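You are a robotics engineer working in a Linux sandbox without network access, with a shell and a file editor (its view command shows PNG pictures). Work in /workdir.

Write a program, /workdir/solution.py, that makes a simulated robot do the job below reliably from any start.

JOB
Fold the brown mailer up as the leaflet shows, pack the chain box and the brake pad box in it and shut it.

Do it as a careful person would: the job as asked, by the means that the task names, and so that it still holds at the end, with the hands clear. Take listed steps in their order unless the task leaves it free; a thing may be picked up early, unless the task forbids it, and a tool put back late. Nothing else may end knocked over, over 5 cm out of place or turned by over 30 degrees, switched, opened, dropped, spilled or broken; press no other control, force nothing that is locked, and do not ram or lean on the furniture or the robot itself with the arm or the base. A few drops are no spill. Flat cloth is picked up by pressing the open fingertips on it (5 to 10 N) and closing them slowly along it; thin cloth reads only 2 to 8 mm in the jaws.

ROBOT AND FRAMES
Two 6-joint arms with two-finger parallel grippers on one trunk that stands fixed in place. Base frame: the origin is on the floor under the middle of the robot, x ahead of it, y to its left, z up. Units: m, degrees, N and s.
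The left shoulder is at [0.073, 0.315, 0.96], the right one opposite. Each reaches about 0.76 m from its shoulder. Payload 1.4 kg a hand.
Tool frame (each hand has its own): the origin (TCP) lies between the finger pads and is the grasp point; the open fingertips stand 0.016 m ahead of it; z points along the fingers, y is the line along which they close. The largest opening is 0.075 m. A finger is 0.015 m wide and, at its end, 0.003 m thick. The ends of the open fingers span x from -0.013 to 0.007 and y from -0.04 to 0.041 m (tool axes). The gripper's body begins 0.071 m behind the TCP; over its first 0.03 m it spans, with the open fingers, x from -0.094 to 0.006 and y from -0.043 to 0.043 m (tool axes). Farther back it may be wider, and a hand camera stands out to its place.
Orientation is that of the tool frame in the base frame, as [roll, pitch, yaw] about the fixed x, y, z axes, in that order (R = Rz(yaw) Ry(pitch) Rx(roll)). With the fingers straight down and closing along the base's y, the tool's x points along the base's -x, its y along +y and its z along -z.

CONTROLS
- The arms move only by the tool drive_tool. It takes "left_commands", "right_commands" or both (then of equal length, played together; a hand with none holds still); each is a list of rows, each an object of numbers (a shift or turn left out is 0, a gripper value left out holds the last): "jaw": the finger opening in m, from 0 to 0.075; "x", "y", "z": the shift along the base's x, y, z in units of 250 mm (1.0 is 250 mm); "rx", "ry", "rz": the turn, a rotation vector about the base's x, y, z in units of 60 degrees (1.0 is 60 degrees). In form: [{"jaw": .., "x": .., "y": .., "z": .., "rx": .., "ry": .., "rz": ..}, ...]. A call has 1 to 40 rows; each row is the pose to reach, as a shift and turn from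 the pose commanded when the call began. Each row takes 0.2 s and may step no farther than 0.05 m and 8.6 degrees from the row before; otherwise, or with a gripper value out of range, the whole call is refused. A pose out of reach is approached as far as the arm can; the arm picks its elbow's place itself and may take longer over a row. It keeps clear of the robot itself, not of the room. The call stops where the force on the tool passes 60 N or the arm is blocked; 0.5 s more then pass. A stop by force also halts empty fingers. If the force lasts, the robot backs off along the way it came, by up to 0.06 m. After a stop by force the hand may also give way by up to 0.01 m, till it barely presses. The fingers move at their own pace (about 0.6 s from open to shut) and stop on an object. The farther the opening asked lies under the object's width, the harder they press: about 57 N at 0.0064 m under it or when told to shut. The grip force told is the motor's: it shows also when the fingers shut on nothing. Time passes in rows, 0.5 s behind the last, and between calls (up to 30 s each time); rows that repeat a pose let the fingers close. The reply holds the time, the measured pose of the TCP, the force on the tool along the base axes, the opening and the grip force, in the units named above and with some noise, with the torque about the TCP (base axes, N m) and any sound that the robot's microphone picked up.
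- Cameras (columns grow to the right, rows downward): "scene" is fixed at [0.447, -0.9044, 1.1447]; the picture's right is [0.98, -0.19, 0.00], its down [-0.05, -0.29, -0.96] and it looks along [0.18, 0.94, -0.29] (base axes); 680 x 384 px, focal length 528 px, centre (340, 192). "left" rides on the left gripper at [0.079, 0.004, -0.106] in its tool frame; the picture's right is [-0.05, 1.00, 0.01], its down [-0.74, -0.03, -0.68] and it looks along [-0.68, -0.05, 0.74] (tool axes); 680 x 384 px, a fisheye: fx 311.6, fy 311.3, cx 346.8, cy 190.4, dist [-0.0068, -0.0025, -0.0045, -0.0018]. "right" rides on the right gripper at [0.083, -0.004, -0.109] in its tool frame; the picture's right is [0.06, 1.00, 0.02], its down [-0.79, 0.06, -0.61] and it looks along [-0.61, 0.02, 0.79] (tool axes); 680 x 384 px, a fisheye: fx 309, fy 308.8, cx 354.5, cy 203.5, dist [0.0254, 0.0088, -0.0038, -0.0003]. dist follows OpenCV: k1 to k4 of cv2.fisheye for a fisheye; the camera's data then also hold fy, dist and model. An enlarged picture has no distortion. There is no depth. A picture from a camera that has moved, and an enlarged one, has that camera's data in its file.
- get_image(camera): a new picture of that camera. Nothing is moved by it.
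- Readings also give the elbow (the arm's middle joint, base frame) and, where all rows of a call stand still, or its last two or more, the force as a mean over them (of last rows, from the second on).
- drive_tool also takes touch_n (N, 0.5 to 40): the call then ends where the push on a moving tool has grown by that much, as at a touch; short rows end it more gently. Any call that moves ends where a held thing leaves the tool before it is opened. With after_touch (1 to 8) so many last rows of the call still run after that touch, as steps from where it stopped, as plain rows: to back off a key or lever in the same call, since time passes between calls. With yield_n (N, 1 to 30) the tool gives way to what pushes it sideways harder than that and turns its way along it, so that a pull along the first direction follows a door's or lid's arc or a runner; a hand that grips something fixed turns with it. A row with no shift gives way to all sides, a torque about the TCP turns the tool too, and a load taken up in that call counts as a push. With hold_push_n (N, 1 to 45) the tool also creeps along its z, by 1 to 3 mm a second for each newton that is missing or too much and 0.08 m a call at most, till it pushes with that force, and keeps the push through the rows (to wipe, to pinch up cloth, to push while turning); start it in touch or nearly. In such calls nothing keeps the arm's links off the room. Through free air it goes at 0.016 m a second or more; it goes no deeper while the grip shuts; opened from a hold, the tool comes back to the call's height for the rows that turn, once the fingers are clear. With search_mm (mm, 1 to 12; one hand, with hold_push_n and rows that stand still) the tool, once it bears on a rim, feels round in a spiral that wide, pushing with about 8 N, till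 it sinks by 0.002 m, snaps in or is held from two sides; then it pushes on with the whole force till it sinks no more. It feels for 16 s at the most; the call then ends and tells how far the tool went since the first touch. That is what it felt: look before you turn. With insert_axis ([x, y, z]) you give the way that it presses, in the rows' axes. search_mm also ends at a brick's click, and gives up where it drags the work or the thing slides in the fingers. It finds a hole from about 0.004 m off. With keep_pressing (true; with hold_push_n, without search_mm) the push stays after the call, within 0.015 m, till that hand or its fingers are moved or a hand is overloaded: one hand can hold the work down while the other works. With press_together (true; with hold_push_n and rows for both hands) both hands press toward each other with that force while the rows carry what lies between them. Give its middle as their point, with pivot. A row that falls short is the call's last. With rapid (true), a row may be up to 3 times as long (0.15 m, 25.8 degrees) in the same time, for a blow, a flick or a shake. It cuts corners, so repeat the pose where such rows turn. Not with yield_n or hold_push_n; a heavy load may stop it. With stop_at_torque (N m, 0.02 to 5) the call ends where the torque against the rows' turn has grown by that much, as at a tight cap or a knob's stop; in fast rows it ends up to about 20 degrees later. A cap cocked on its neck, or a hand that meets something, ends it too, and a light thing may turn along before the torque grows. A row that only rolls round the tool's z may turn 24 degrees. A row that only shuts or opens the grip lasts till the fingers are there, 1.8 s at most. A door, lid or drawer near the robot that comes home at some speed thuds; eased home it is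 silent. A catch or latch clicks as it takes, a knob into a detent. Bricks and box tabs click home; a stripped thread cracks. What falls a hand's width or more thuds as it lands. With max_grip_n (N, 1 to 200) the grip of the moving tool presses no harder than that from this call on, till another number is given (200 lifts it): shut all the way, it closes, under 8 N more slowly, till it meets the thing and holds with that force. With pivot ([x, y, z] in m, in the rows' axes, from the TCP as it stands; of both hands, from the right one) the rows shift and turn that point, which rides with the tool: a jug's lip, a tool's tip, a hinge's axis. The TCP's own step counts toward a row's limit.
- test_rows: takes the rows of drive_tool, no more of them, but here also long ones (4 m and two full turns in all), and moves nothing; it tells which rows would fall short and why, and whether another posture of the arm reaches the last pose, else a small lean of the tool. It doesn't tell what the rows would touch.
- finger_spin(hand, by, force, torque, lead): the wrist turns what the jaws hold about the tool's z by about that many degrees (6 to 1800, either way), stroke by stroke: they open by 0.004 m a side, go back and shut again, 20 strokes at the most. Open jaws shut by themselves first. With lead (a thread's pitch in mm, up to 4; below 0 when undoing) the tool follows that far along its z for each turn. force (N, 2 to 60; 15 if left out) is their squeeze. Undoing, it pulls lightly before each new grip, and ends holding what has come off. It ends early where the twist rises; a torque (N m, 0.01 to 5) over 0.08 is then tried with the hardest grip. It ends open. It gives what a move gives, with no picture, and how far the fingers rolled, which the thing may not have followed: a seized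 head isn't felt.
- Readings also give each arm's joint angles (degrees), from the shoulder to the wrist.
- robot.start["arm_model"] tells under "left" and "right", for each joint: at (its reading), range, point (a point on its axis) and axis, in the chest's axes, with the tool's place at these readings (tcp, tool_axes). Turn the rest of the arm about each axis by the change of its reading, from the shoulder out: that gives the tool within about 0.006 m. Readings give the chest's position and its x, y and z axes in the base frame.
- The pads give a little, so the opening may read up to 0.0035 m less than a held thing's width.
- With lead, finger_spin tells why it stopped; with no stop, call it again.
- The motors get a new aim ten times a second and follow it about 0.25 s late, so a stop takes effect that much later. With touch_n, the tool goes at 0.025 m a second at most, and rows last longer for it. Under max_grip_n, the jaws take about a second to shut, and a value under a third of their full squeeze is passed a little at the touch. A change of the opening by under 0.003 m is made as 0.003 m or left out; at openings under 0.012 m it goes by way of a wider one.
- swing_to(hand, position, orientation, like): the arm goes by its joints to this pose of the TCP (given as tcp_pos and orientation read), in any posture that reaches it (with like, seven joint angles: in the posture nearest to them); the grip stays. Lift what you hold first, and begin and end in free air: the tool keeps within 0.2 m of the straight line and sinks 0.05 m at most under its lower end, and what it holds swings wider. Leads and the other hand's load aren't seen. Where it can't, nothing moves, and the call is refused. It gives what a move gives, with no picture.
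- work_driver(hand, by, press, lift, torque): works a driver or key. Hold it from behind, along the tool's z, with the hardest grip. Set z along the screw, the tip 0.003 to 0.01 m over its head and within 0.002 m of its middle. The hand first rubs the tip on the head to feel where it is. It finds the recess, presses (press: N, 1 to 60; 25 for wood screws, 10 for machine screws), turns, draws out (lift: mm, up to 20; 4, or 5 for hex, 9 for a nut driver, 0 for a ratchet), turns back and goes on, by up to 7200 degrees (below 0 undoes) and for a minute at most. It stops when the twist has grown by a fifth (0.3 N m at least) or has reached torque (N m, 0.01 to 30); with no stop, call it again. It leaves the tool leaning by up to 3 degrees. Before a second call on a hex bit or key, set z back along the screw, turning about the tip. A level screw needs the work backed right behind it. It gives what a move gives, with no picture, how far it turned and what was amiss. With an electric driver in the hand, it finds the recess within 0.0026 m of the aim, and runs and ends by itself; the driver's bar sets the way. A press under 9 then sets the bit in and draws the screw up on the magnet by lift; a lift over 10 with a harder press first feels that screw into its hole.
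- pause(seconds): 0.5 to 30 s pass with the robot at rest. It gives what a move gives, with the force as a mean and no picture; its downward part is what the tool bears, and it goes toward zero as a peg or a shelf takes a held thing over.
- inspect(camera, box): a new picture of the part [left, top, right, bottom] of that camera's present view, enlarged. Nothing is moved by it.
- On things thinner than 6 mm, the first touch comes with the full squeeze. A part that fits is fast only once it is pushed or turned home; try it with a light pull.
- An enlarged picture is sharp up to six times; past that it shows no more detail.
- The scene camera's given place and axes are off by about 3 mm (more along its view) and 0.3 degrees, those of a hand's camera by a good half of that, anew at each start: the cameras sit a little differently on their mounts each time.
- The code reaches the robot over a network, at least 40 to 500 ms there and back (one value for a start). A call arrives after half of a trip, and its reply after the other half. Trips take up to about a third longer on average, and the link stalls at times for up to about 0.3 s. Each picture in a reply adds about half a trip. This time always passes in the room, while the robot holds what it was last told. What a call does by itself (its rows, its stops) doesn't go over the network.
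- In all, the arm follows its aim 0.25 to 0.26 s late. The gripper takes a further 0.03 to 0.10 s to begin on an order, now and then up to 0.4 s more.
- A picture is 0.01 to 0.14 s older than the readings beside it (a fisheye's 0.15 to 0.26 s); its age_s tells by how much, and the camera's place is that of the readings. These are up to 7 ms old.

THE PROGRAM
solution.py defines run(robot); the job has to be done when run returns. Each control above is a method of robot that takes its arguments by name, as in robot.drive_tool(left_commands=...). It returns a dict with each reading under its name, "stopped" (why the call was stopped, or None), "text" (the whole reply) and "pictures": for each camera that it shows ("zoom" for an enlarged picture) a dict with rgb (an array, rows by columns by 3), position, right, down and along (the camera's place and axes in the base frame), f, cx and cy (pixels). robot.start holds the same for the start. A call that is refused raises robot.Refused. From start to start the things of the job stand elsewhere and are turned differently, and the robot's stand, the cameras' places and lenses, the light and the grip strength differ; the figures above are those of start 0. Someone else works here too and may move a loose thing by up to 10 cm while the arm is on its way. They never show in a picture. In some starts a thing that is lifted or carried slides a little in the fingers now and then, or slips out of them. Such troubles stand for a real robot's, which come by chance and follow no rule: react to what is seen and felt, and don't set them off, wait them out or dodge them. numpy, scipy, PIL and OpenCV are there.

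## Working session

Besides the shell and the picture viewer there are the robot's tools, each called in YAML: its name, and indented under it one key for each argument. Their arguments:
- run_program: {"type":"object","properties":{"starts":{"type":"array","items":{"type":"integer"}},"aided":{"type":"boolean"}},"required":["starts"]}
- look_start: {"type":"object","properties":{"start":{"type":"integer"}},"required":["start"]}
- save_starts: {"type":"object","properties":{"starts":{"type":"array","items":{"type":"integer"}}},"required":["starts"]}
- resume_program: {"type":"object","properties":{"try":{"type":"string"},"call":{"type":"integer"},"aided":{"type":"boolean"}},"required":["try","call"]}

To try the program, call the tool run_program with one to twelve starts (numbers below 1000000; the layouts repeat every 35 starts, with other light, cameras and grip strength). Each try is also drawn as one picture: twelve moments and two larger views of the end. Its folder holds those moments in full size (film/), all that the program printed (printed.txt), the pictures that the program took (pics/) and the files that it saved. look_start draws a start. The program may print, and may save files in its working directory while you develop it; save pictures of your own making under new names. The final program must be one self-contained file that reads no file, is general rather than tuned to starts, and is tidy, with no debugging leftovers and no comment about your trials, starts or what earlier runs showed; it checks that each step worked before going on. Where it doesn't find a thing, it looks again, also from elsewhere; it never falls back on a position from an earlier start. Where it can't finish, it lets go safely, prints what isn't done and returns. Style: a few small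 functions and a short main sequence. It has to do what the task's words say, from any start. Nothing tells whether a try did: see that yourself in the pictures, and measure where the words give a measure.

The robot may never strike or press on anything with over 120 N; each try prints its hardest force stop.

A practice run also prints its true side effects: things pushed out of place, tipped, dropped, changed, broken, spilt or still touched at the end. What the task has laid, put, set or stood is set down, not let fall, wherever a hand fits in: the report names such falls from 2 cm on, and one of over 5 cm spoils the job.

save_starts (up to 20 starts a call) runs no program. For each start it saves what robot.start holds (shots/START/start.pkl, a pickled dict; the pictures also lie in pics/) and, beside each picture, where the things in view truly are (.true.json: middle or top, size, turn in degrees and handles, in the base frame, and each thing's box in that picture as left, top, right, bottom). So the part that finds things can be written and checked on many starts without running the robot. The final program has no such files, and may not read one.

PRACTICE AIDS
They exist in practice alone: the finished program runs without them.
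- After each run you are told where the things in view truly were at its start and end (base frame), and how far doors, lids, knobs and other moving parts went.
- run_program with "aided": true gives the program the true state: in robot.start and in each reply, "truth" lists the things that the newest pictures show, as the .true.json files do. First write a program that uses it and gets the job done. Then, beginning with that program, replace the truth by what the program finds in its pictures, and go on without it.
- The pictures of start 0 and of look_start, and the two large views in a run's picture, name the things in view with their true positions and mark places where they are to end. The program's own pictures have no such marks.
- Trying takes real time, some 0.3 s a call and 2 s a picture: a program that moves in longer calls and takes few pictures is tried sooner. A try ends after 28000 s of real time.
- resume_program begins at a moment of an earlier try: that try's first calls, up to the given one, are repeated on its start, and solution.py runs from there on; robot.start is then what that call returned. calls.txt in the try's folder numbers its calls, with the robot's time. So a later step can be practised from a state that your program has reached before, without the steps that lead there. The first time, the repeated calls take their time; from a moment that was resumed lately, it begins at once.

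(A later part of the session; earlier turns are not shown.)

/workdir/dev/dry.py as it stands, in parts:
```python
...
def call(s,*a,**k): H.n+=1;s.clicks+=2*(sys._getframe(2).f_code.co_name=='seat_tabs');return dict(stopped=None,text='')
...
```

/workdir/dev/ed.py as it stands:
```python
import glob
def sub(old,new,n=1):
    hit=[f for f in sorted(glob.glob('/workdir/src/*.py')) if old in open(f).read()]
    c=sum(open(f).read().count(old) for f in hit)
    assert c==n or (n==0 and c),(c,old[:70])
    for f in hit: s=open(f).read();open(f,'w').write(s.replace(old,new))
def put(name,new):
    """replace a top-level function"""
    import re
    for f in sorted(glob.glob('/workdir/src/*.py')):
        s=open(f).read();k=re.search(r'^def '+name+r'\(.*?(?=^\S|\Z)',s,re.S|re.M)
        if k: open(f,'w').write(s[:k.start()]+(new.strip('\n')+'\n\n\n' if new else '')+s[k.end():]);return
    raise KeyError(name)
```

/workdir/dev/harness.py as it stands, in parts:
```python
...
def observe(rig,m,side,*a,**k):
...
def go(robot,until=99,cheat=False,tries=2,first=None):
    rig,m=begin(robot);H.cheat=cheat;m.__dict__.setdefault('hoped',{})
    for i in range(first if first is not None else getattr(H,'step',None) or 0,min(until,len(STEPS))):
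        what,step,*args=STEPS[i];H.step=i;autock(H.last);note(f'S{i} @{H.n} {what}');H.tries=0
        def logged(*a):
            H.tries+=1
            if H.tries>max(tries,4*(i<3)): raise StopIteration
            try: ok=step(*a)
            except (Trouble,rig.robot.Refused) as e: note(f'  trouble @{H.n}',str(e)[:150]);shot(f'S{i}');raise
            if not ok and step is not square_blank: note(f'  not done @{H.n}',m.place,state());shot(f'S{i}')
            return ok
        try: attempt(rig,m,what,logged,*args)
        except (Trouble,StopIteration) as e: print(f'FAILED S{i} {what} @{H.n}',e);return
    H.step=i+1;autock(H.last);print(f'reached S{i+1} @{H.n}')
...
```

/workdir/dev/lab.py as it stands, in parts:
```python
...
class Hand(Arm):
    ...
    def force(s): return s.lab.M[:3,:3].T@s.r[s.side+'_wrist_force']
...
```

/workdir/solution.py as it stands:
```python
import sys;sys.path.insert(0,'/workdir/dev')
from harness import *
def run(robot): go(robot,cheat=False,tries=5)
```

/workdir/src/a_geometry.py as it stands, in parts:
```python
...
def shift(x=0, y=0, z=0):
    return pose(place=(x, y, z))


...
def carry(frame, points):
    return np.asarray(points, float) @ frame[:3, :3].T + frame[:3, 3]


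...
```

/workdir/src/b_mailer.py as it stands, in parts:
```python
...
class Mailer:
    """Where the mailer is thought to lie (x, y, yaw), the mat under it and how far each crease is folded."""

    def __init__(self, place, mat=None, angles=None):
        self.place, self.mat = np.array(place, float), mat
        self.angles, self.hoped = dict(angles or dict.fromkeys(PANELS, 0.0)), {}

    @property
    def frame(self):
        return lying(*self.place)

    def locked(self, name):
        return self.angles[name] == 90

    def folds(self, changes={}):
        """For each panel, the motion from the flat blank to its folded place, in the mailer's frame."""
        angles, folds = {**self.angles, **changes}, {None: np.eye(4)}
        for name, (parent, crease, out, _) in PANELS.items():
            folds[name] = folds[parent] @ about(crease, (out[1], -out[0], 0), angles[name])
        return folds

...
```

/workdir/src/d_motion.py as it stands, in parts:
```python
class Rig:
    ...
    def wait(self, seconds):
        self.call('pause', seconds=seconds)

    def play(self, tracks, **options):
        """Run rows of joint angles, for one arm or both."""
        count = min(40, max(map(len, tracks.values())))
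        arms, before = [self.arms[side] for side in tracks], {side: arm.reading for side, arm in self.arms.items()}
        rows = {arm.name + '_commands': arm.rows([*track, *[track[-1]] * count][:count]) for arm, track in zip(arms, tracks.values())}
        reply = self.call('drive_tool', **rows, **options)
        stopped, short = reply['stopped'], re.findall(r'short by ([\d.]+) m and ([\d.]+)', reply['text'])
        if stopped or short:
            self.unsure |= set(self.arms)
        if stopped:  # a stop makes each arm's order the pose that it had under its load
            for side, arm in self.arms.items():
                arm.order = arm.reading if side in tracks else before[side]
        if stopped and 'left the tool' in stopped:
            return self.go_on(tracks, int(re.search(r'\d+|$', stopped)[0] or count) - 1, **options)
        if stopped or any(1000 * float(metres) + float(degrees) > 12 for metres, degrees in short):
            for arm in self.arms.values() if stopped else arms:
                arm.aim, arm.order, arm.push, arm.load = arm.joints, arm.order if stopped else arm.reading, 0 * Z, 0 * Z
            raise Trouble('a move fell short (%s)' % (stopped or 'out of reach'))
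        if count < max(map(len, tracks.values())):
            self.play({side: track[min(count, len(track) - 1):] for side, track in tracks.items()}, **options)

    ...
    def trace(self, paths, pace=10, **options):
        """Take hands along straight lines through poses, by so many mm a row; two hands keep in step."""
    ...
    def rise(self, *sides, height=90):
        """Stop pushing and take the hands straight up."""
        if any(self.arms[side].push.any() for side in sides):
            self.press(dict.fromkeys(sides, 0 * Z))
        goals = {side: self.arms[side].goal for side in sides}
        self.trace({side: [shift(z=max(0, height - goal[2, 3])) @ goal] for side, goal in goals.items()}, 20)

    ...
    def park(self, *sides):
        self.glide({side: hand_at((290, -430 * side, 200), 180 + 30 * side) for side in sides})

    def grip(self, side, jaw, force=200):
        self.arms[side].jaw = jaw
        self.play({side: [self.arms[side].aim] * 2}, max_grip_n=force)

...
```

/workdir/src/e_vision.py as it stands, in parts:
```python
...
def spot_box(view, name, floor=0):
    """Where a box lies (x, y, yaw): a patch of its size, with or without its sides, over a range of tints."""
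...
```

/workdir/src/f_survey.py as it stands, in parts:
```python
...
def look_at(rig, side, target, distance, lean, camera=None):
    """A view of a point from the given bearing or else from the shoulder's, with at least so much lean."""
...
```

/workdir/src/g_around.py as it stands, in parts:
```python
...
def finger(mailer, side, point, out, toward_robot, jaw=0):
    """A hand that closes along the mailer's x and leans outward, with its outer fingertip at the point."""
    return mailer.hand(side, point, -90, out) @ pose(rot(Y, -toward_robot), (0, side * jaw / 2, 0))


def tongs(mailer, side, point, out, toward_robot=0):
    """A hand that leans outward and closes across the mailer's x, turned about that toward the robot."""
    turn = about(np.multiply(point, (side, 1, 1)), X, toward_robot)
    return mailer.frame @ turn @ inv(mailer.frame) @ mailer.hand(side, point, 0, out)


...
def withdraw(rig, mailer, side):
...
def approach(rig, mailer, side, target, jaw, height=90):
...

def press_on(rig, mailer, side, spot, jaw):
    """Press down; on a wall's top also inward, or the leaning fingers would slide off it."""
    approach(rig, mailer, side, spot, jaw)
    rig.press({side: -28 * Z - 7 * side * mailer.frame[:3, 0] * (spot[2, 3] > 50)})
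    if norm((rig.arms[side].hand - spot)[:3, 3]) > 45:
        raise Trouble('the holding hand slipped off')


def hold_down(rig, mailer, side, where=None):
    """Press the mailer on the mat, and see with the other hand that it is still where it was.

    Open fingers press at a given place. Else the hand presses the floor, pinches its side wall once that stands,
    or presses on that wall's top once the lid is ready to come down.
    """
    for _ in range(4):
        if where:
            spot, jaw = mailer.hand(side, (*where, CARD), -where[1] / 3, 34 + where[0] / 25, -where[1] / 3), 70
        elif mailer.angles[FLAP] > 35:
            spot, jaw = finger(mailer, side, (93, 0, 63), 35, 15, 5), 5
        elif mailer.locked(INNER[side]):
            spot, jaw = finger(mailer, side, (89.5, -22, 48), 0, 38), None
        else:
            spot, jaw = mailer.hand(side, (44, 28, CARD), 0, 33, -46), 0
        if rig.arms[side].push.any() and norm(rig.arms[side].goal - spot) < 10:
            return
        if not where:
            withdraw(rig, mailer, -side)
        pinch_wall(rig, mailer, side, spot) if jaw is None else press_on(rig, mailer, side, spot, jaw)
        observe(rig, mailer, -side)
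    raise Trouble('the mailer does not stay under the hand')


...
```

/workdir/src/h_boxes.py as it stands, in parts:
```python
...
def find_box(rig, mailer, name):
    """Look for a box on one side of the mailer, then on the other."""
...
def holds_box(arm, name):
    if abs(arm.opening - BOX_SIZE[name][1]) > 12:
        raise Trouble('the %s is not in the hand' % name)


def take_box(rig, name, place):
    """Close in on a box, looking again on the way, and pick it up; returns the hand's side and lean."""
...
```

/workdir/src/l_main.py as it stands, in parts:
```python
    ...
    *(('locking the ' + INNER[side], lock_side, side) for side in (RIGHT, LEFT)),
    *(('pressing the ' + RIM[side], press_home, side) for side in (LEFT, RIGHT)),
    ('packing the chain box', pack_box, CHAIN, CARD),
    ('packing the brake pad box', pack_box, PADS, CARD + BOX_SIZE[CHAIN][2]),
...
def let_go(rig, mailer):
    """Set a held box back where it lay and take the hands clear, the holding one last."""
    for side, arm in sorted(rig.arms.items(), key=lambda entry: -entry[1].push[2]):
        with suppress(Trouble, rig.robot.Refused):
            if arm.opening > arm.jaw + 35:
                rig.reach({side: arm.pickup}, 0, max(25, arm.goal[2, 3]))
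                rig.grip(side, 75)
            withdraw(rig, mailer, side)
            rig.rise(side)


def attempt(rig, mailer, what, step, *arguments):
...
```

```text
truly, at the start (base frame, m): brown mailer middle [0.46, -0.05, 0.75], turned -61.0 degrees; chain box middle [0.537, 0.272, 0.758], turned -50.0 degrees; brown mailer inside top [0.464, -0.048, 0.752], turned -61.0 degrees; brake pad box middle [0.501, -0.412, 0.757], turned 167.0 degrees; brown mailer right front ear middle [0.442, -0.19, 0.75], turned to -0.0 degrees (shut 90.0, open 0.0); brown mailer front wall middle [0.386, -0.091, 0.75], turned to 0.0 degrees (shut 90.0, open 0.0); brown mailer right outer wall middle [0.521, -0.159, 0.75], turned to -0.0 degrees (shut 90.0, open 0.0); brown mailer left front ear middle [0.331, 0.009, 0.75], turned to -0.0 degrees (shut 90.0, open 0.0); brown mailer right wall top middle [0.538, -0.189, 0.75], turned to 0.0 degrees (shut 90.0, open 0.0); brown mailer right inner wall middle [0.554, -0.219, 0.75], turned to 0.0 degrees (shut 90.0, open 0.0); brown mailer left outer wall middle [0.399, 0.06, 0.75], turned to -0.0 degrees (shut 90.0, open 0.0); brown mailer right back ear middle [0.589, -0.108, 0.75], turned to 0.0 degrees (shut 90.0, open 0.0); brown mailer back wall middle [0.535, -0.008, 0.75], turned to -0.0 degrees (shut 90.0, open 0.0); brown mailer left wall top middle [0.383, 0.09, 0.75], turned to 0.0 degrees (shut 90.0, open 0.0); brown mailer left back ear middle [0.478, 0.091, 0.75], turned to 0.0 degrees (shut 90.0, open 0.0); brown mailer left inner wall middle [0.366, 0.12, 0.75], turned to 0.0 degrees (shut 90.0, open 0.0)
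truly, at the end (base frame, m): brown mailer middle [0.416, -0.005, 0.75], turned -85.0 degrees; chain box middle [0.432, -0.004, 0.761], turned -86.0 degrees; brake pad box middle [0.44, 0.002, 0.779], turned -93.0 degrees; brown mailer left wall top middle [0.408, 0.085, 0.813], turned to 91.2 degrees (shut 90.0, open 0.0); brown mailer left outer wall middle [0.408, 0.088, 0.782], turned to 89.6 degrees (shut 90.0, open 0.0); brown mailer left inner wall middle [0.409, 0.081, 0.782], turned to 88.2 degrees (shut 90.0, open 0.0); brown mailer left lid wing middle [0.411, 0.075, 0.788], turned to 95.1 degrees (shut 90.0, open 0.0); brown mailer right wall top middle [0.424, -0.095, 0.813], turned to 91.8 degrees (shut 90.0, open 0.0); brown mailer right lid wing middle [0.425, -0.086, 0.788], turned to 91.4 degrees (shut 90.0, open 0.0); brown mailer right outer wall middle [0.424, -0.098, 0.782], turned to 89.6 degrees (shut 90.0, open 0.0); brown mailer right inner wall middle [0.424, -0.091, 0.782], turned to 87.6 degrees (shut 90.0, open 0.0); brown mailer lid middle [0.417, -0.005, 0.811], turned to 91.4 degrees (shut 90.0, open 0.0); brown mailer tuck flap middle [0.365, -0.009, 0.781], turned to 88.2 degrees (shut 90.0, open 0.0); brown mailer front wall middle [0.362, -0.01, 0.782], turned to 89.2 degrees (shut 90.0, open 0.0); brown mailer back wall middle [0.47, 0.0, 0.782], turned to 91.1 degrees (shut 90.0, open 0.0)
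truly, parts that move: brown mailer right front ear turns from 90 (shut) to 0 (open) degrees: -0 at the start, -12.4 to 144.1 on the way, 89.5 at the end; brown mailer front wall turns from 90 (shut) to 0 (open) degrees: 0 at the start, 0 to 140.8 on the way, 89.2 at the end; brown mailer right outer wall turns from 90 (shut) to 0 (open) degrees: -0 at the start, -0 to 91.6 on the way, 89.6 at the end; brown mailer left front ear turns from 90 (shut) to 0 (open) degrees: -0 at the start, -12.4 to 142.4 on the way, 89.5 at the end; brown mailer right wall top turns from 90 (shut) to 0 (open) degrees: 0 at the start, -0.3 to 94.2 on the way, 91.8 at the end; brown mailer right inner wall turns from 90 (shut) to 0 (open) degrees: 0 at the start, 0 to 111 on the way, 87.6 at the end; brown mailer left outer wall turns from 90 (shut) to 0 (open) degrees: -0 at the start, -1.8 to 90.4 on the way, 89.6 at the end; brown mailer right back ear turns from 90 (shut) to 0 (open) degrees: 0 at the start, -9.8 to 138.4 on the way, 89.5 at the end
reached S21 @688

start 69: the program ran to its end; ended at 1463 s after 676 calls; force stops 0; side effects: none; picture: runs/096_start69/film.png
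truly, at the start (base frame, m): brown mailer middle [0.48, 0.045, 0.735], turned -55.0 degrees; chain box middle [0.39, 0.324, 0.743], turned -47.0 degrees; brown mailer inside top [0.483, 0.047, 0.736], turned -55.0 degrees; brake pad box middle [0.502, -0.344, 0.742], turned -163.0 degrees; brown mailer front wall middle [0.41, -0.003, 0.735], turned to 0.0 degrees (shut 90.0, open 0.0); brown mailer right front ear middle [0.475, -0.096, 0.735], turned to -0.0 degrees (shut 90.0, open 0.0); brown mailer left front ear middle [0.346, 0.091, 0.735], turned to -0.0 degrees (shut 90.0, open 0.0); brown mailer right outer wall middle [0.551, -0.058, 0.735], turned to -0.0 degrees (shut 90.0, open 0.0); brown mailer right wall top middle [0.571, -0.087, 0.735], turned to 0.0 degrees (shut 90.0, open 0.0); brown mailer right inner wall middle [0.59, -0.115, 0.735], turned to 0.0 degrees (shut 90.0, open 0.0); brown mailer left outer wall middle [0.409, 0.148, 0.735], turned to -0.0 degrees (shut 90.0, open 0.0); brown mailer left wall top middle [0.389, 0.177, 0.735], turned to 0.0 degrees (shut 90.0, open 0.0); brown mailer back wall middle [0.551, 0.093, 0.735], turned to -0.0 degrees (shut 90.0, open 0.0); brown mailer right back ear middle [0.614, -0.001, 0.735], turned to 0.0 degrees (shut 90.0, open 0.0); brown mailer left inner wall middle [0.37, 0.205, 0.735], turned to 0.0 degrees (shut 90.0, open 0.0); red towel middle [0.65, 0.531, 0.749], its own corners [[0.692, 0.476, 0.734], [0.741, 0.555, 0.734], [0.558, 0.553, 0.734], [0.589, 0.394, 0.734]], 35% lying open
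truly, at the end (base frame, m): brown mailer middle [0.415, -0.005, 0.735], turned -84.0 degrees; chain box middle [0.429, -0.006, 0.746], turned -86.0 degrees; brown mailer inside top [0.419, -0.005, 0.736], turned -84.0 degrees; brake pad box middle [0.43, 0.002, 0.764], turned -89.0 degrees; brown mailer left wall top middle [0.406, 0.084, 0.798], turned to 92.7 degrees (shut 90.0, open 0.0); brown mailer left outer wall middle [0.405, 0.088, 0.767], turned to 89.6 degrees (shut 90.0, open 0.0); brown mailer left inner wall middle [0.406, 0.081, 0.767], turned to 86.7 degrees (shut 90.0, open 0.0); brown mailer left lid wing middle [0.408, 0.074, 0.772], turned to 95.2 degrees (shut 90.0, open 0.0); brown mailer right wall top middle [0.424, -0.095, 0.798], turned to 92.3 degrees (shut 90.0, open 0.0); brown mailer right outer wall middle [0.424, -0.098, 0.767], turned to 89.6 degrees (shut 90.0, open 0.0); brown mailer right lid wing middle [0.424, -0.085, 0.772], turned to 95.6 degrees (shut 90.0, open 0.0); brown mailer right inner wall middle [0.423, -0.091, 0.767], turned to 87.1 degrees (shut 90.0, open 0.0); brown mailer lid middle [0.415, -0.005, 0.795], turned to 91.4 degrees (shut 90.0, open 0.0); brown mailer tuck flap middle [0.364, -0.01, 0.765], turned to 88.2 degrees (shut 90.0, open 0.0); brown mailer front wall middle [0.361, -0.011, 0.766], turned to 89.2 degrees (shut 90.0, open 0.0); brown mailer back wall middle [0.468, 0.0, 0.766], turned to 91.2 degrees (shut 90.0, open 0.0)
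truly, parts that move: brown mailer front wall turns from 90 (shut) to 0 (open) degrees: 0 at the start, 0 to 142.1 on the way, 89.2 at the end; brown mailer right front ear turns from 90 (shut) to 0 (open) degrees: -0 at the start, -15 to 144.5 on the way, 89.5 at the end; brown mailer left front ear turns from 90 (shut) to 0 (open) degrees: -0 at the start, -15 to 144.7 on the way, 89.5 at the end; brown mailer right outer wall turns from 90 (shut) to 0 (open) degrees: -0 at the start, -0 to 90.5 on the way, 89.6 at the end; brown mailer right wall top turns from 90 (shut) to 0 (open) degrees: 0 at the start, -0.3 to 94.6 on the way, 92.3 at the end; brown mailer right inner wall turns from 90 (shut) to 0 (open) degrees: 0 at the start, 0 to 111.6 on the way, 87.1 at the end; brown mailer left outer wall turns from 90 (shut) to 0 (open) degrees: -0 at the start, -1.4 to 90.4 on the way, 89.6 at the end; brown mailer left wall top turns from 90 (shut) to 0 (open) degrees: 0 at the start, -0.3 to 99.8 on the way, 92.7 at the end
reached S21 @676

start 70: the program ran to its end; ended at 1465 s after 701 calls; force stops 0; side effects: none; picture: runs/096_start70/film.png
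truly, at the start (base frame, m): brown mailer middle [0.47, 0.156, 0.738], turned -68.0 degrees; chain box middle [0.553, 0.412, 0.746], turned -140.0 degrees; brown mailer inside top [0.474, 0.158, 0.739], turned -68.0 degrees; brake pad box middle [0.515, -0.218, 0.746], turned 149.0 degrees; brown mailer left inner wall middle [0.397, 0.336, 0.738], turned to 0.0 degrees (shut 90.0, open 0.0); brown mailer left wall top middle [0.41, 0.305, 0.738], turned to 0.0 degrees (shut 90.0, open 0.0); brown mailer left front ear middle [0.35, 0.23, 0.738], turned to -0.0 degrees (shut 90.0, open 0.0); brown mailer left outer wall middle [0.423, 0.272, 0.738], turned to -0.0 degrees (shut 90.0, open 0.0)
truly, at the end (base frame, m): brown mailer middle [0.409, -0.015, 0.738], turned -84.0 degrees; chain box middle [0.413, -0.014, 0.749], turned 107.0 degrees; brown mailer inside top [0.413, -0.014, 0.739], turned -84.0 degrees; brake pad box middle [0.426, -0.021, 0.768], turned -68.0 degrees; brown mailer left wall top middle [0.399, 0.075, 0.801], turned to 91.0 degrees (shut 90.0, open 0.0); brown mailer left outer wall middle [0.399, 0.078, 0.77], turned to 89.6 degrees (shut 90.0, open 0.0); brown mailer right wall top middle [0.419, -0.104, 0.801], turned to 91.1 degrees (shut 90.0, open 0.0); brown mailer left inner wall middle [0.4, 0.071, 0.77], turned to 88.4 degrees (shut 90.0, open 0.0); brown mailer left lid wing middle [0.401, 0.065, 0.776], turned to 95.1 degrees (shut 90.0, open 0.0); brown mailer right lid wing middle [0.419, -0.094, 0.776], turned to 94.8 degrees (shut 90.0, open 0.0); brown mailer right outer wall middle [0.419, -0.107, 0.77], turned to 89.6 degrees (shut 90.0, open 0.0); brown mailer right inner wall middle [0.419, -0.1, 0.77], turned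 to 88.2 degrees (shut 90.0, open 0.0); brown mailer lid middle [0.409, -0.014, 0.799], turned to 91.3 degrees (shut 90.0, open 0.0); brown mailer front wall middle [0.355, -0.021, 0.769], turned to 89.2 degrees (shut 90.0, open 0.0); brown mailer tuck flap middle [0.358, -0.02, 0.768], turned to 88.2 degrees (shut 90.0, open 0.0); brown mailer back wall middle [0.462, -0.009, 0.77], turned to 91.2 degrees (shut 90.0, open 0.0)
truly, parts that move: brown mailer left inner wall turns from 90 (shut) to 0 (open) degrees: 0 at the start, -1 to 109.2 on the way, 88.4 at the end; brown mailer left wall top turns from 90 (shut) to 0 (open) degrees: 0 at the start, 0 to 100.2 on the way, 91 at the end; brown mailer left front ear turns from 90 (shut) to 0 (open) degrees: -0 at the start, -8.5 to 144 on the way, 89.5 at the end; brown mailer left outer wall turns from 90 (shut) to 0 (open) degrees: -0 at the start, -1.6 to 90.4 on the way, 89.6 at the end; brown mailer front wall turns from 90 (shut) to 0 (open) degrees: 0 at the start, -1 to 139 on the way, 89.2 at the end; brown mailer right front ear turns from 90 (shut) to 0 (open) degrees: -0 at the start, -8.5 to 142.5 on the way, 89.5 at the end; brown mailer right outer wall turns from 90 (shut) to 0 (open) degrees: -0 at the start, -0 to 90.4 on the way, 89.6 at the end; brown mailer right wall top turns from 90 (shut) to 0 (open) degrees: 0 at the start, -0.4 to 94.6 on the way, 91.1 at the end
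reached S21 @701

start 72: the program ran to its end; ended at 1439 s after 745 calls; force stops 0; side effects: none; picture: runs/096_start72/film.png
truly, at the start (base frame, m): brown mailer middle [0.451, 0.057, 0.747], turned -144.0 degrees; chain box middle [0.358, 0.427, 0.755], turned -54.0 degrees; brown mailer inside top [0.453, 0.054, 0.749], turned -144.0 degrees; brake pad box middle [0.396, -0.233, 0.755], turned -115.0 degrees; brown mailer right inner wall middle [0.295, -0.058, 0.747], turned to 0.0 degrees (shut 90.0, open 0.0); brown mailer right wall top middle [0.322, -0.038, 0.747], turned to 0.0 degrees (shut 90.0, open 0.0); brown mailer right outer wall middle [0.351, -0.017, 0.747], turned to -0.0 degrees (shut 90.0, open 0.0); brown mailer right back ear middle [0.41, -0.078, 0.747], turned to 0.0 degrees (shut 90.0, open 0.0); brown mailer right front ear middle [0.31, 0.057, 0.747], turned to -0.0 degrees (shut 90.0, open 0.0); brown mailer right lid wing middle [0.467, -0.142, 0.747], turned to 0.0 degrees (shut 90.0, open 0.0); brown mailer back wall middle [0.502, -0.012, 0.747], turned to -0.0 degrees (shut 90.0, open 0.0); brown mailer front wall middle [0.4, 0.126, 0.747], turned to 0.0 degrees (shut 90.0, open 0.0); brown mailer lid middle [0.552, -0.079, 0.747], turned to -0.0 degrees (shut 90.0, open 0.0); brown mailer left front ear middle [0.492, 0.192, 0.747], turned to -0.0 degrees (shut 90.0, open 0.0); brown mailer tuck flap middle [0.599, -0.144, 0.747], turned to -0.0 degrees (shut 90.0, open 0.0); brown mailer left back ear middle [0.592, 0.057, 0.747], turned to 0.0 degrees (shut 90.0, open 0.0)
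truly, at the end (base frame, m): brown mailer middle [0.409, -0.007, 0.747], turned -89.0 degrees; chain box middle [0.424, -0.009, 0.758], turned -90.0 degrees; brown mailer inside top [0.413, -0.007, 0.749], turned -89.0 degrees; brake pad box middle [0.422, -0.004, 0.777], turned -92.0 degrees; brown mailer left wall top middle [0.408, 0.083, 0.81], turned to 90.8 degrees (shut 90.0, open 0.0); brown mailer left outer wall middle [0.408, 0.087, 0.779], turned to 89.6 degrees (shut 90.0, open 0.0); brown mailer left inner wall middle [0.408, 0.08, 0.779], turned to 88.6 degrees (shut 90.0, open 0.0); brown mailer left lid wing middle [0.409, 0.073, 0.785], turned to 94.8 degrees (shut 90.0, open 0.0); brown mailer right wall top middle [0.41, -0.097, 0.81], turned to 92.1 degrees (shut 90.0, open 0.0); brown mailer right lid wing middle [0.411, -0.087, 0.785], turned to 95.6 degrees (shut 90.0, open 0.0); brown mailer right outer wall middle [0.41, -0.1, 0.779], turned to 89.6 degrees (shut 90.0, open 0.0); brown mailer right inner wall middle [0.41, -0.093, 0.779], turned to 87.3 degrees (shut 90.0, open 0.0); brown mailer lid middle [0.409, -0.007, 0.808], turned to 91.4 degrees (shut 90.0, open 0.0); brown mailer tuck flap middle [0.358, -0.008, 0.777], turned to 88.2 degrees (shut 90.0, open 0.0); brown mailer front wall middle [0.355, -0.008, 0.778], turned to 89.2 degrees (shut 90.0, open 0.0); brown mailer back wall middle [0.462, -0.006, 0.779], turned to 91.2 degrees (shut 90.0, open 0.0)
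truly, parts that move: brown mailer right inner wall turns from 90 (shut) to 0 (open) degrees: 0 at the start, 0 to 110.3 on the way, 87.3 at the end; brown mailer right wall top turns from 90 (shut) to 0 (open) degrees: 0 at the start, -0.3 to 94.2 on the way, 92.1 at the end; brown mailer right outer wall turns from 90 (shut) to 0 (open) degrees: -0 at the start, -0 to 90.9 on the way, 89.6 at the end; brown mailer right back ear turns from 90 (shut) to 0 (open) degrees: 0 at the start, -10.5 to 139.6 on the way, 89.5 at the end; brown mailer right front ear turns from 90 (shut) to 0 (open) degrees: -0 at the start, -18.2 to 146.2 on the way, 89.5 at the end; brown mailer right lid wing turns from 90 (shut) to 0 (open) degrees: 0 at the start, -19.9 to 160.7 on the way, 95.6 at the end; brown mailer back wall turns from 90 (shut) to 0 (open) degrees: -0 at the start, -0 to 141.2 on the way, 91.2 at the end; brown mailer front wall turns from 90 (shut) to 0 (open) degrees: 0 at the start, 0 to 142.9 on the way, 89.2 at the end
reached S21 @745
```

```bash
cd /workdir; cat > dev/ov <<'E'
#!/bin/bash
for r in /workdir/runs/$1*; do echo "== ${r##*/}"; awk '/^S[0-9]/{s=$1} /trouble|not done|failed|>>/{if($0!~/click/)print s,$0}' $r/log.txt | cut -c1-${2:-150}; done
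E
chmod +x dev/ov; dev/ov 096
```

```text
== 096_start60
S16   trouble @517 the brake pad box is no longer there
== 096_start61
S20   >>#645 stopped in row 1 (right hand): the held thing left the tool; the commanded pose is now the measured one
== 096_start62
S6   not done @217 [415.3  -0.6 -88. ] M[0.3 1.3 0.2] lbe=-1 lfe=-1 liw=1 lw=2 l=1 rbe=-1 rfe=-1 rw=17 tf=-1
S12   trouble @491 the left inner wall is caught on an ear
S20   >>#740 stopped in row 1 (right hand): the held thing left the tool; the commanded pose is now the measured one
S20   >>#742 stopped in row 1 (right hand): the held thing left the tool; the commanded pose is now the measured one
== 096_start63
S12   not done @454 [419.9   4.4 -87.3] M[-0.9 -0.   0.2] bw=88 fw=88 liw=1 lwt=1 lw=1 rbe=90 rfe=90 riw=98 row=90 rwt=82
S20   >>#702 stopped in row 1 (right hand): the held thing left the tool; the commanded pose is now the measured one
S20   >>#720 stopped in row 2 (right hand): the held thing left the tool; the commanded pose is now the measured one
== 096_start64
S20   >>#644 stopped in row 1 (right hand): the held thing left the tool; the commanded pose is now the measured one
== 096_start65
S14   >>#485 the right forearm leant 4 N
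S14   observe failed
S14   trouble @496 the mailer does not look as it should
S14   not done @521 [424.4  86.1 -89.9] M[ 1.8 -0.6 -0.3] bw=89 lfe=90 lwt=89 lw=-1 l=-1 rbe=90 rfe=90 riw=86 row=90 rwt=94 tf=1
S14   >>#538 the right forearm leant 4 N
S14   >>#539 the right forearm leant 4 N
S14   observe failed
S14   trouble @550 the mailer does not look as it should
S14   >>#569 the right forearm leant 5 N
S14   >>#570 the right forearm leant 5 N
S14   >>#571 the right forearm leant 4 N
S14   observe failed
S14   trouble @581 the mailer does not look as it should
S14   observe failed
S14   trouble @612 the mailer does not look as it should
== 096_start66
== 096_start67
S15   >>#526 heard: thud | stopped in row 8 (left hand): the held thing left the tool; the commanded pose is now the measured one
S15   not done @543 [403.4  14.4 -82.7] M[-9.8  1.  -2.8] tilt6 fw=89 lbe=90 lfe=90 liw=86 low=90 lwt=94 lw=1 rfe=90 rwt=93
S15   >>#549 right hand OOR: row 4 (row 4: the arm would meet the other arm; short by 0.007 m and 4.0 degrees)
S15   >>#556 right hand OOR: row 4 (row 4: the arm would meet the other arm; short by 0.009 m and 5.0 degrees)
S15   observe failed
S15   >>#563 right hand OOR: row 4 (row 4: the arm would meet the other arm; short by 0.007 m and 4.0 degrees)
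S15   >>#570 right hand OOR: row 4 (row 4: the arm would meet the other arm; short by 0.007 m and 4.0 degrees)
== 096_start68
== 096_start69
== 096_start70
S20   >>#668 stopped in row 2 (right hand): the held thing left the tool; the commanded pose is now the measured one
== 096_start72
```

```bash
cd /workdir; awk '{n=substr($1,2)+0} n>=474 && n<=545' runs/096_start65/trace.txt | grep -v '| $' | cut -c1-170 | head -44; echo; awk '{n=substr($1,2)+0} n>=505 && n<=552' runs/096_start67/trace.txt | grep -v '/look | $' | grep -v 'wait | $' | cut -c1-170
```

```text
#475 logged/press_home/press L[-93 -15 55] e[-4 -10 -10] p[0 0 -30] w0 | lwt=90 liw=90
#484 logged/press_home/press R[128 -62 35] e[39 -57 -30] p[0 0 -30] w0 | M[418 -41 -105] rwt=95 riw=85 tilt=70
#485 x >> the right forearm leant on something, up to 4 N
#486 observe/withdraw/press R[89 -5 65] e[0 0 0] w0 | M[436 -27 -118] tilt=58
#487 observe/withdraw/trace R[186 -14 129] e[1 1 -1] w0 | M[425 -48 -116] lw=-0 tilt=69
#488 observe/look_at/glide R[199 31 181] e[0 2 1] w75 | M[394 -88 -62]
#494 observe/look_at/glide R[113 -91 185] e[0 0 -1] w75 | M[368 -29 -61] tilt=0
#506 attempt/square_tray/grip R[34 -53 48] e[-1 2 2] w3 | M[370 -28 -61]
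#507 attempt/square_tray/trace L[-431 -121 200] e[-1 1 0] w75 R[39 -55 47] e[4 -1 1] w3 | M[411 -6 -90] fw=91
#515 logged/press_home/press R[128 -68 36] e[39 -63 -29] p[0 0 -30] w0 | M[391 -44 -104] l=-2 tilt=69
#517 observe/withdraw/press R[90 -6 64] e[1 -1 -1] w0 | M[420 -25 -92]
#518 observe/withdraw/trace R[184 -15 130] e[-1 1 0] w0 | M[424 84 -90] tilt=0
#530 attempt/square_tray/trace L[-35 -55 46] e[0 -1 0] w3 R[429 -121 200] e[-1 1 0] w75 | M[410 1 -90]
#538 logged/press_home/press R[128 -63 36] e[39 -58 -29] p[0 0 -30] w0 | M[404 -40 -102] tilt=71
#538 x >> the right forearm leant on something, up to 4 N
#539 x >> the right forearm leant on something, up to 4 N
#540 observe/withdraw/press R[89 -5 65] e[0 0 0] w0 | M[424 -28 -119] tilt=59
#541 observe/withdraw/trace R[185 -16 129] e[0 -1 -1] w0 | M[410 -48 -112] tilt=69
#542 observe/look_at/glide R[189 36 186] e[-1 1 -1] w75 | M[382 -88 -60]

#506 find_box/look_at/glide L[-478 -11 240] e[1 1 1] w75 | 
#509 take_box/park/glide R[423 -153 200] e[-1 1 0] w75 | 
#510 take_box/look_at/glide L[-453 21 137] e[0 0 1] w75 | 
#513 take_box/look_at/glide L[-452 43 55] e[0 1 1] w75 | 
#516 pack_box/take_box/trace L[-461 61 5] e[0 0 1] w75 | 
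#517 pack_box/take_box/grip L[-461 61 4] e[0 1 1] w52 | 
#519 take_box/rise/trace L[-460 56 20] e[2 -4 -2] w52 | 
#520 observe/look_at/glide R[150 -5 200] e[-1 1 1] w75 | 
#523 pack_box/park/glide L[-462 58 19] e[2 -4 -3] w52 R[419 -157 201] e[-1 2 1] w75 | 
#524 pack_box/rise/trace L[-462 59 107] e[1 -3 -3] w52 | 
#525 pack_box/approach/glide L[-186 -21 125] e[-1 -5 -5] w52 | 
#526 pack_box/approach/trace L[-81 10 99] e[-81 0 85] w32 | 
#526 x >> heard: thud | stopped in row 8 (left hand): the held thing left the tool; the commanded pose is now the measured one
#527 approach/trace/go_on L[1 9 16] e[1 -1 1] w0 R[420 -159 200] e[-1 -1 0] w75 | 
#528 logged/pack_box/grip L[1 10 16] e[1 0 1] w61 | M[419 1 -86] l=-3 tilt=4
#529 logged/pack_box/trace L[-18 -3 58] e[1 0 -1] w62 | M[403 24 -85] l=-0 tilt=6
#530 observe/withdraw/trace L[-184 -15 129] e[1 0 -1] w62 | 
#531 observe/look_at/glide L[-146 -1 204] e[2 0 -1] w75 | 
#532 look_at/glide/restate L[-147 0 205] e[1 0 0] w75 | 
#535 pack_box/look_at/glide L[-67 -70 229] e[0 2 1] w75 R[426 -170 200] e[-1 -1 0] w75 | 
#538 pack_box/look_at/glide L[-91 -36 230] e[0 0 1] w75 | 
#541 pack_box/look_at/glide L[-30 -95 229] e[1 -2 1] w75 | 
#544 attempt/logged/shot | 
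#545 observe/look_at/glide R[149 -12 197] e[1 1 -1] w75 | 
#546 look_at/glide/restate R[148 -12 199] e[0 0 0] w75 | 
#549 observe/look_at/glide R[125 -40 199] e[13 13 0] w75 | 
#549 x >> right hand out of reach, approached as far as the arm can: row 4 (row 4: the arm would meet the other arm; short by 0.007 m and 4.0 degrees)
#550 let_go/rise/trace | 
#551 let_go/rise/trace | 
#552 observe/look_at/glide R[161 1 200] e[13 14 2] w75 | 
```

```bash
cd /workdir/dev; python - <<'E'
from ed import *
put('press_home','''
def press_home(rig, mailer):
    """Press on both side walls' tops, so that their tabs go right down in the slots."""
    for side in rig.arms:
        press_on(rig, mailer, side, *on_wall_top(mailer, side))
    rig.wait(10)
    borne = all(arm.force[2] > 10 for arm in rig.arms.values())
    withdraw(rig, mailer, LEFT)
    observe(rig, mailer, RIGHT)
    return borne
''')
sub('''    *(('pressing the ' + RIM[side], press_home, side) for side in (LEFT, RIGHT)),
''','''    ('pressing the side walls home', press_home),
''')
sub("finger(mailer, side, (93, 0, 63), 35, 15, 5), 5\n","on_wall_top(mailer, side)\n")
sub('''def press_on(''','''def on_wall_top(mailer, side):
    """The pose and the opening of a hand that presses on a side wall's top."""
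    return finger(mailer, side, (93, 0, 63), 35, 15, 5), 5


def press_on(''')
sub('''    @property
    def lag(self):''','''    @property
    def has_box(self):
        return self.opening > self.jaw + 35

    @property
    def lag(self):''')
sub("if arm.opening > arm.jaw + 35:","if arm.has_box and arm.pickup is not None:")
sub('''        reply = self.call('drive_tool', **rows, **options)
''','''        carrying = any(arm.has_box for arm in self.arms.values())
        reply = self.call('drive_tool', **rows, **options)
''')
sub("if stopped and 'left the tool' in stopped:","if stopped and 'left the tool' in stopped and not carrying:")
sub('''            rig.rise(side)
''','''            rig.rise(side)
            rig.park(side)
''')
put('pack_box','''
def is_packed(rig, mailer, side, name, floor):
    """Look whether a box lies flat in the tray, at the given height."""
    rig.park(-side)
    places = (spot_box(look_at(rig, side, carry(mailer.frame, (0, 0, floor)), 380, -6, -camera * side), name, floor)
              for camera in (135, 110, 160))
    packed = any(place is not None and norm((place - mailer.place)[:2]) < 50 for place in places)
    rig.park(side)
    return packed


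def pack_box(rig, mailer, name, floor):
    """Set a box down in the tray and see that it lies there."""
    if name in mailer.taken and is_packed(rig, mailer, RIGHT, name, floor):
        return True
    side, lean = take_box(rig, name, find_box(rig, mailer, name))
    arm = rig.arms[side]
    mailer.taken.add(name)
    observe(rig, mailer, -side)
    rig.park(-side)
    rig.rise(side, height=110)
    holds_box(arm, name)
    approach(rig, mailer, side, tongs(mailer, side, (0, 10, floor + 12), lean - 3, 16), 0, 100)
    holds_box(arm, name)
    rig.grip(side, max(arm.opening, 50) + 12)
    rig.trace({side: [arm.goal @ shift(z=-50)]})
    observe(rig, mailer, side)
    return is_packed(rig, mailer, side, name, floor)
''')
sub("self.angles, self.hoped = dict(angles or dict.fromkeys(PANELS, 0.0)), {}","self.angles, self.hoped, self.taken = dict(angles or dict.fromkeys(PANELS, 0.0)), {}, set()")
E
sed -i "s/m.__dict__.setdefault('hoped',{})/m.__dict__.setdefault('hoped',{});m.__dict__.setdefault('taken',set())/" harness.py; sed -n '160,200p' ../src/e_vision.py; cd ..; sed -i 's/tries=5)/tries=5,until=15,first=14)/' solution.py; for s in 60 62 68 70; do grep -E 'pack_box/(grip|trace|approach)' runs/096_start$s/trace.txt | cut -c1-150; done
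```

```text
def find_mat(views, place):
    """The corners of the mat, from the parts of it that show around the blank."""
    votes = sum(sample(view.mat - 0.7 * (view.rgb.max(2) > 60), view.pixels(GRID)) for view in views)
    edge = carry(lying(*place), BLANK_EDGE)[:, None, :2]
    parts = [part for part in patches(blurred(votes > 0.1, 3) > 0.5, GRID) if norm(part - edge, axis=2).min() < 25]
    return cv2.boxPoints(cv2.minAreaRect(np.vstack(parts))).astype(float)


CHAIN, PADS = 'chain box', 'brake pad box'
BOX_SIZE = {CHAIN: (125, 52, 19), PADS: (73, 48, 17)}


def spot_box(view, name, floor=0):
    """Where a box lies (x, y, yaw): a patch of its size, with or without its sides, over a range of tints."""
    *size, height = BOX_SIZE[name]
    grid, eye = level_grid(2, floor + height), view.camera[:3, 3]
    tint = view.blueness + 0.4 if name == CHAIN else view.redness - 0.4
    tint = sample(tint * (view.rgb.max(2) > 30), view.pixels(grid))
    tint = cv2.morphologyEx(tint, cv2.MORPH_CLOSE, cv2.getStructuringElement(cv2.MORPH_ELLIPSE, (9, 9)))
    tint[(norm((grid - eye)[..., :2], axis=-1) > 420) | (grid[..., 0] < 180)] = 0
    found = []
    for level in np.arange(0.05, tint.max(), 0.02):
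        for outline in patches(tint > level, grid):
            centre, span, yaw = cv2.minAreaRect(outline)
            fits = []
            for sides in (np.zeros(2), (eye[:2] - centre) * height / (eye[2] - floor)):
                top = span - abs(sides @ rot(Z, yaw)[:2, :2])
                fits.append((abs(np.sort(top)[::-1] - size).max(), *centre - sides / 2, yaw + 90 * (top[1] > top[0])))
            if min(fits)[0] < 12 and cv2.contourArea(outline) > 0.78 * np.prod(span):
                found.append(min(fits))
    alike = max(([other for other in found if norm(np.subtract(other, one)[1:3]) < 15] for one in found),
                key=len, default=[])
    return np.array(min(alike)[1:]) if len(alike) >= (3 if floor else 5) else None


def seam(outline):
    """Pairs of points along an outline, in the middle of the card, and a third one inside it."""
    return np.array([[(*(start + part * run + step), CARD / 2) for step in (0, run / norm(run), -3 * normal)]
                     for start, run, normal in zip(*sides_of(outline)) for part in np.arange(2, norm(run), 5) / norm(run)])


#497 pack_box/approach/glide L[-187 -20 127] e[-2 -5 -3] w52 | 
#498 pack_box/approach/trace L[-1 7 14] e[-1 -3 -1] w52 | M[412 -2 -89]
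#499 logged/pack_box/grip L[0 9 15] e[0 -1 0] w64 | M[408 -2 -89] l=-4
#500 logged/pack_box/trace L[-18 -2 59] e[1 1 0] w64 | l=-2
#543 pack_box/approach/glide R[186 -16 130] e[1 -1 0] w48 | 
#544 pack_box/approach/trace R[0 8 34] e[0 -2 0] w48 | 
#545 logged/pack_box/grip R[0 9 34] e[0 -1 0] w62 | 
#546 logged/pack_box/trace R[18 -2 78] e[-1 1 0] w62 | 
#597 pack_box/approach/glide L[-187 -20 127] e[-2 -5 -3] w52 | 
#598 pack_box/approach/trace L[-1 6 14] e[-1 -4 -1] w52 | M[423 7 -86]
#599 logged/pack_box/grip L[0 7 14] e[0 -3 -1] w64 | M[419 7 -84] l=-4
#600 logged/pack_box/trace L[-18 -3 59] e[1 0 0] w64 | l=-2
#627 pack_box/approach/glide L[-431 -93 200] e[1 -1 0] w75 R[184 -17 132] e[-1 -2 2] w46 | 
#628 pack_box/approach/trace R[0 8 36] e[0 -2 2] w46 | 
#629 logged/pack_box/grip R[0 9 35] e[0 -1 2] w62 | 
#630 logged/pack_box/trace R[18 -4 79] e[-1 -1 0] w62 | 
#521 pack_box/approach/glide L[-184 -20 128] e[1 -5 -2] w52 | 
#522 pack_box/approach/trace L[0 9 16] e[0 -1 1] w52 | M[424 -1 -86]
#523 logged/pack_box/grip L[0 10 16] e[0 0 1] w63 | M[419 0 -85] l=-3
#524 logged/pack_box/trace L[-18 -3 60] e[1 0 0] w64 | 
#551 pack_box/approach/glide R[185 -16 129] e[0 -1 -1] w45 | 
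#552 pack_box/approach/trace R[-1 8 35] e[-1 -2 1] w45 | 
#553 logged/pack_box/grip R[-1 8 34] e[-1 -1 0] w62 | 
#554 logged/pack_box/trace R[18 -3 77] e[-1 0 -1] w62 | 
#531 pack_box/approach/glide L[-188 -21 127] e[-3 -5 -3] w52 | 
#532 pack_box/approach/trace L[-1 8 16] e[-1 -2 1] w52 | M[420 -3 -87] l=-0
#533 logged/pack_box/grip L[-1 9 16] e[-1 -1 1] w64 | M[415 -3 -87] l=-4
#534 logged/pack_box/trace L[-19 -2 59] e[0 0 -1] w64 | l=-1
#561 pack_box/approach/glide R[184 -16 129] e[-1 -1 -1] w51 | 
#562 pack_box/approach/trace R[0 9 34] e[0 -1 0] w51 | 
#563 logged/pack_box/grip R[0 10 34] e[0 0 0] w63 | 
#564 logged/pack_box/trace R[18 -2 78] e[0 1 -1] w63 | 
```

resume_program:
  try: "096_start67"
  call: 505
  aided: true

```text
start 67: the program ran to its end; ended at 1201 s after 82 calls; force stops 0; side effects: none; picture: runs/097_start67/film.png
truly, at the start (base frame, m): brown mailer middle [0.482, 0.153, 0.747], turned -96.0 degrees; chain box middle [0.465, 0.468, 0.755], turned 177.0 degrees; brown mailer inside top [0.486, 0.153, 0.748], turned -96.0 degrees; brake pad box middle [0.523, -0.188, 0.753], turned -57.0 degrees; brown mailer left front ear middle [0.411, 0.275, 0.747], turned to -0.0 degrees (shut 90.0, open 0.0); brown mailer left inner wall middle [0.503, 0.346, 0.747], turned to 0.0 degrees (shut 90.0, open 0.0); brown mailer left wall top middle [0.499, 0.312, 0.747], turned to 0.0 degrees (shut 90.0, open 0.0); brown mailer right inner wall middle [0.461, -0.04, 0.747], turned to 0.0 degrees (shut 90.0, open 0.0); brown mailer left outer wall middle [0.495, 0.277, 0.747], turned to -0.0 degrees (shut 90.0, open 0.0)
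truly, at the end (base frame, m): brown mailer middle [0.409, -0.038, 0.747], turned -81.0 degrees; chain box middle [0.423, -0.029, 0.758], turned 98.0 degrees; brown mailer inside top [0.413, -0.037, 0.748], turned -81.0 degrees; brake pad box middle [0.415, -0.327, 0.753], turned 90.0 degrees; brown mailer right wall top middle [0.423, -0.127, 0.809], turned to 93.4 degrees (shut 90.0, open 0.0); brown mailer right lid wing middle [0.483, -0.132, 0.862], turned to 0.2 degrees (shut 90.0, open 0.0); brown mailer right outer wall middle [0.424, -0.13, 0.778], turned to 89.6 degrees (shut 90.0, open 0.0); brown mailer right inner wall middle [0.423, -0.123, 0.778], turned to 86.0 degrees (shut 90.0, open 0.0); brown mailer left lid wing middle [0.449, 0.075, 0.862], turned to -0.2 degrees (shut 90.0, open 0.0); brown mailer left wall top middle [0.394, 0.051, 0.809], turned to 93.8 degrees (shut 90.0, open 0.0); brown mailer front wall middle [0.355, -0.047, 0.778], turned to 88.8 degrees (shut 90.0, open 0.0); brown mailer left outer wall middle [0.394, 0.054, 0.778], turned to 89.6 degrees (shut 90.0, open 0.0); brown mailer left front ear middle [0.364, 0.046, 0.777], turned to 89.5 degrees (shut 90.0, open 0.0); brown mailer tuck flap middle [0.469, -0.028, 0.942], turned to 0.3 degrees (shut 90.0, open 0.0); brown mailer left inner wall middle [0.395, 0.047, 0.778], turned to 85.5 degrees (shut 90.0, open 0.0); brown mailer left back ear middle [0.425, 0.056, 0.777], turned to 89.5 degrees (shut 90.0, open 0.0)
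truly, parts that move: brown mailer left front ear turns from 90 (shut) to 0 (open) degrees: -0 at the start, -16.6 to 146.2 on the way, 89.5 at the end; brown mailer left inner wall turns from 90 (shut) to 0 (open) degrees: 0 at the start, -0.1 to 104.4 on the way, 85.5 at the end; brown mailer left wall top turns from 90 (shut) to 0 (open) degrees: 0 at the start, 0 to 99.9 on the way, 93.8 at the end; brown mailer right inner wall turns from 90 (shut) to 0 (open) degrees: 0 at the start, 0 to 112.6 on the way, 86 at the end; brown mailer left outer wall turns from 90 (shut) to 0 (open) degrees: -0 at the start, -1.6 to 90.4 on the way, 89.6 at the end; brown mailer right front ear turns from 90 (shut) to 0 (open) degrees: -0 at the start, -16.6 to 143.9 on the way, 89.5 at the end; brown mailer front wall turns from 90 (shut) to 0 (open) degrees: 0 at the start, 0 to 142.4 on the way, 88.8 at the end; brown mailer right outer wall turns from 90 (shut) to 0 (open) degrees: -0 at the start, -0 to 90.7 on the way, 89.6 at the end
resume mismatch 0.2
reached S15 @587
```

```bash
cd /workdir; dev/tr | cut -c1-150; cat $(ls -d runs/* | tail -1)/log.txt
```

```text
#509 L[-477 -12 241] e[1 1 1] w75 | 
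#512 R[425 -151 199] e[1 3 -1] w75 | 
#513 L[-453 21 137] e[0 0 2] w75 | 
#516 L[-453 43 56] e[0 1 2] w75 | 
#519 L[-460 60 5] e[1 0 1] w75 | 
#520 L[-461 60 4] e[-1 0 0] w52 | 
#522 L[-458 57 18] e[2 -4 -4] w52 | 
#523 R[151 -5 200] e[0 1 1] w75 | 
#526 L[-460 55 18] e[2 -4 -4] w52 R[422 -156 201] e[0 0 1] w75 | 
#527 L[-461 56 105] e[1 -4 -5] w52 | 
#528 L[-187 -21 127] e[-2 -5 -3] w52 | 
#529 L[-88 9 100] e[-88 0 85] w41 | 
#529 >> stopped in row 8 (left hand): the held thing left the tool; the commanded pose is now the measured one
#531 L[-89 9 100] e[-1 0 0] w20 | 
#532 L[-463 58 99] e[0 -2 -1] w0 | 
#533 L[-463 60 100] e[-1 0 0] w0 | 
#534 L[-463 60 5] e[0 0 1] w0 | 
#535 L[-462 59 3] e[1 -1 -1] w75 | 
#536 L[-185 -15 130] e[0 0 0] w75 | 
#538 L[-438 -110 201] e[-1 1 1] w75 | 
#542 R[149 -5 199] e[-1 1 1] w75 | 
#546 R[68 -94 217] e[-1 -1 1] w75 | 
#549 R[102 -55 218] e[0 0 1] w75 | 
#552 R[23 -115 217] e[0 -1 0] w75 | 
#555 R[425 -157 200] e[2 0 0] w75 | 
#556 L[-409 -25 223] e[-1 0 0] w75 | 
#560 L[-208 -1 136] e[0 0 0] w75 | 
#563 L[-189 33 66] e[-2 29 12] w75 | lw=-5 l=-2 tilt=7
#564 L[-189 35 65] e[-2 32 11] w75 | 
#566 L[-173 11 5] e[-2 1 1] w75 | M[407 -30 -82] lw=-1 tilt=0
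#567 L[-170 14 5] e[1 3 1] w52 | 
#569 L[-172 9 20] e[-1 -2 -2] w52 | 
#570 R[152 -5 198] e[1 1 -1] w75 | 
#573 L[-200 40 19] e[-1 -2 -3] w52 R[380 -170 201] e[-1 1 1] w75 | 
#574 L[-200 39 106] e[-1 -3 -4] w52 | M[408 -32 -83]
#575 L[-189 -22 126] e[-4 -7 -4] w52 | M[404 -39 -81]
#576 L[-3 7 14] e[-3 -3 -1] w52 | 
#577 L[-2 9 15] e[-2 0 0] w64 | M[401 -39 -81] l=-4
#578 L[-19 -3 58] e[0 0 -1] w64 | l=-1
#579 L[-184 -15 130] e[1 1 0] w64 | 
#580 L[-149 5 206] e[0 -1 1] w75 | 
#583 L[-155 14 206] e[0 -1 1] w75 R[373 -163 201] e[-1 1 1] w75 | 
#584 L[-75 -78 224] e[2 0 1] w75 | 
#587 L[-480 -48 201] e[-1 0 1] w75 | 
S14 @505 packing the chain box
  #525 see[ 1.5 -0.2  0.4] rw=4/0 
  >>#529 stopped in row 8 (left hand): the held thing left the tool; the commanded pose is now the measured one
  trouble @529 a move fell short (stopped in row 8 (left hand): the held thing left the tool; the commanded pose is now the measured one)
  #544 see[1.5 0.5 0.5] rw=4/0 
  #572 see[ 2.8 -0.9 -0.1] rw=4/0 
  #582 see[ 1.3  0.9 -0.8] rw=4/0 
```

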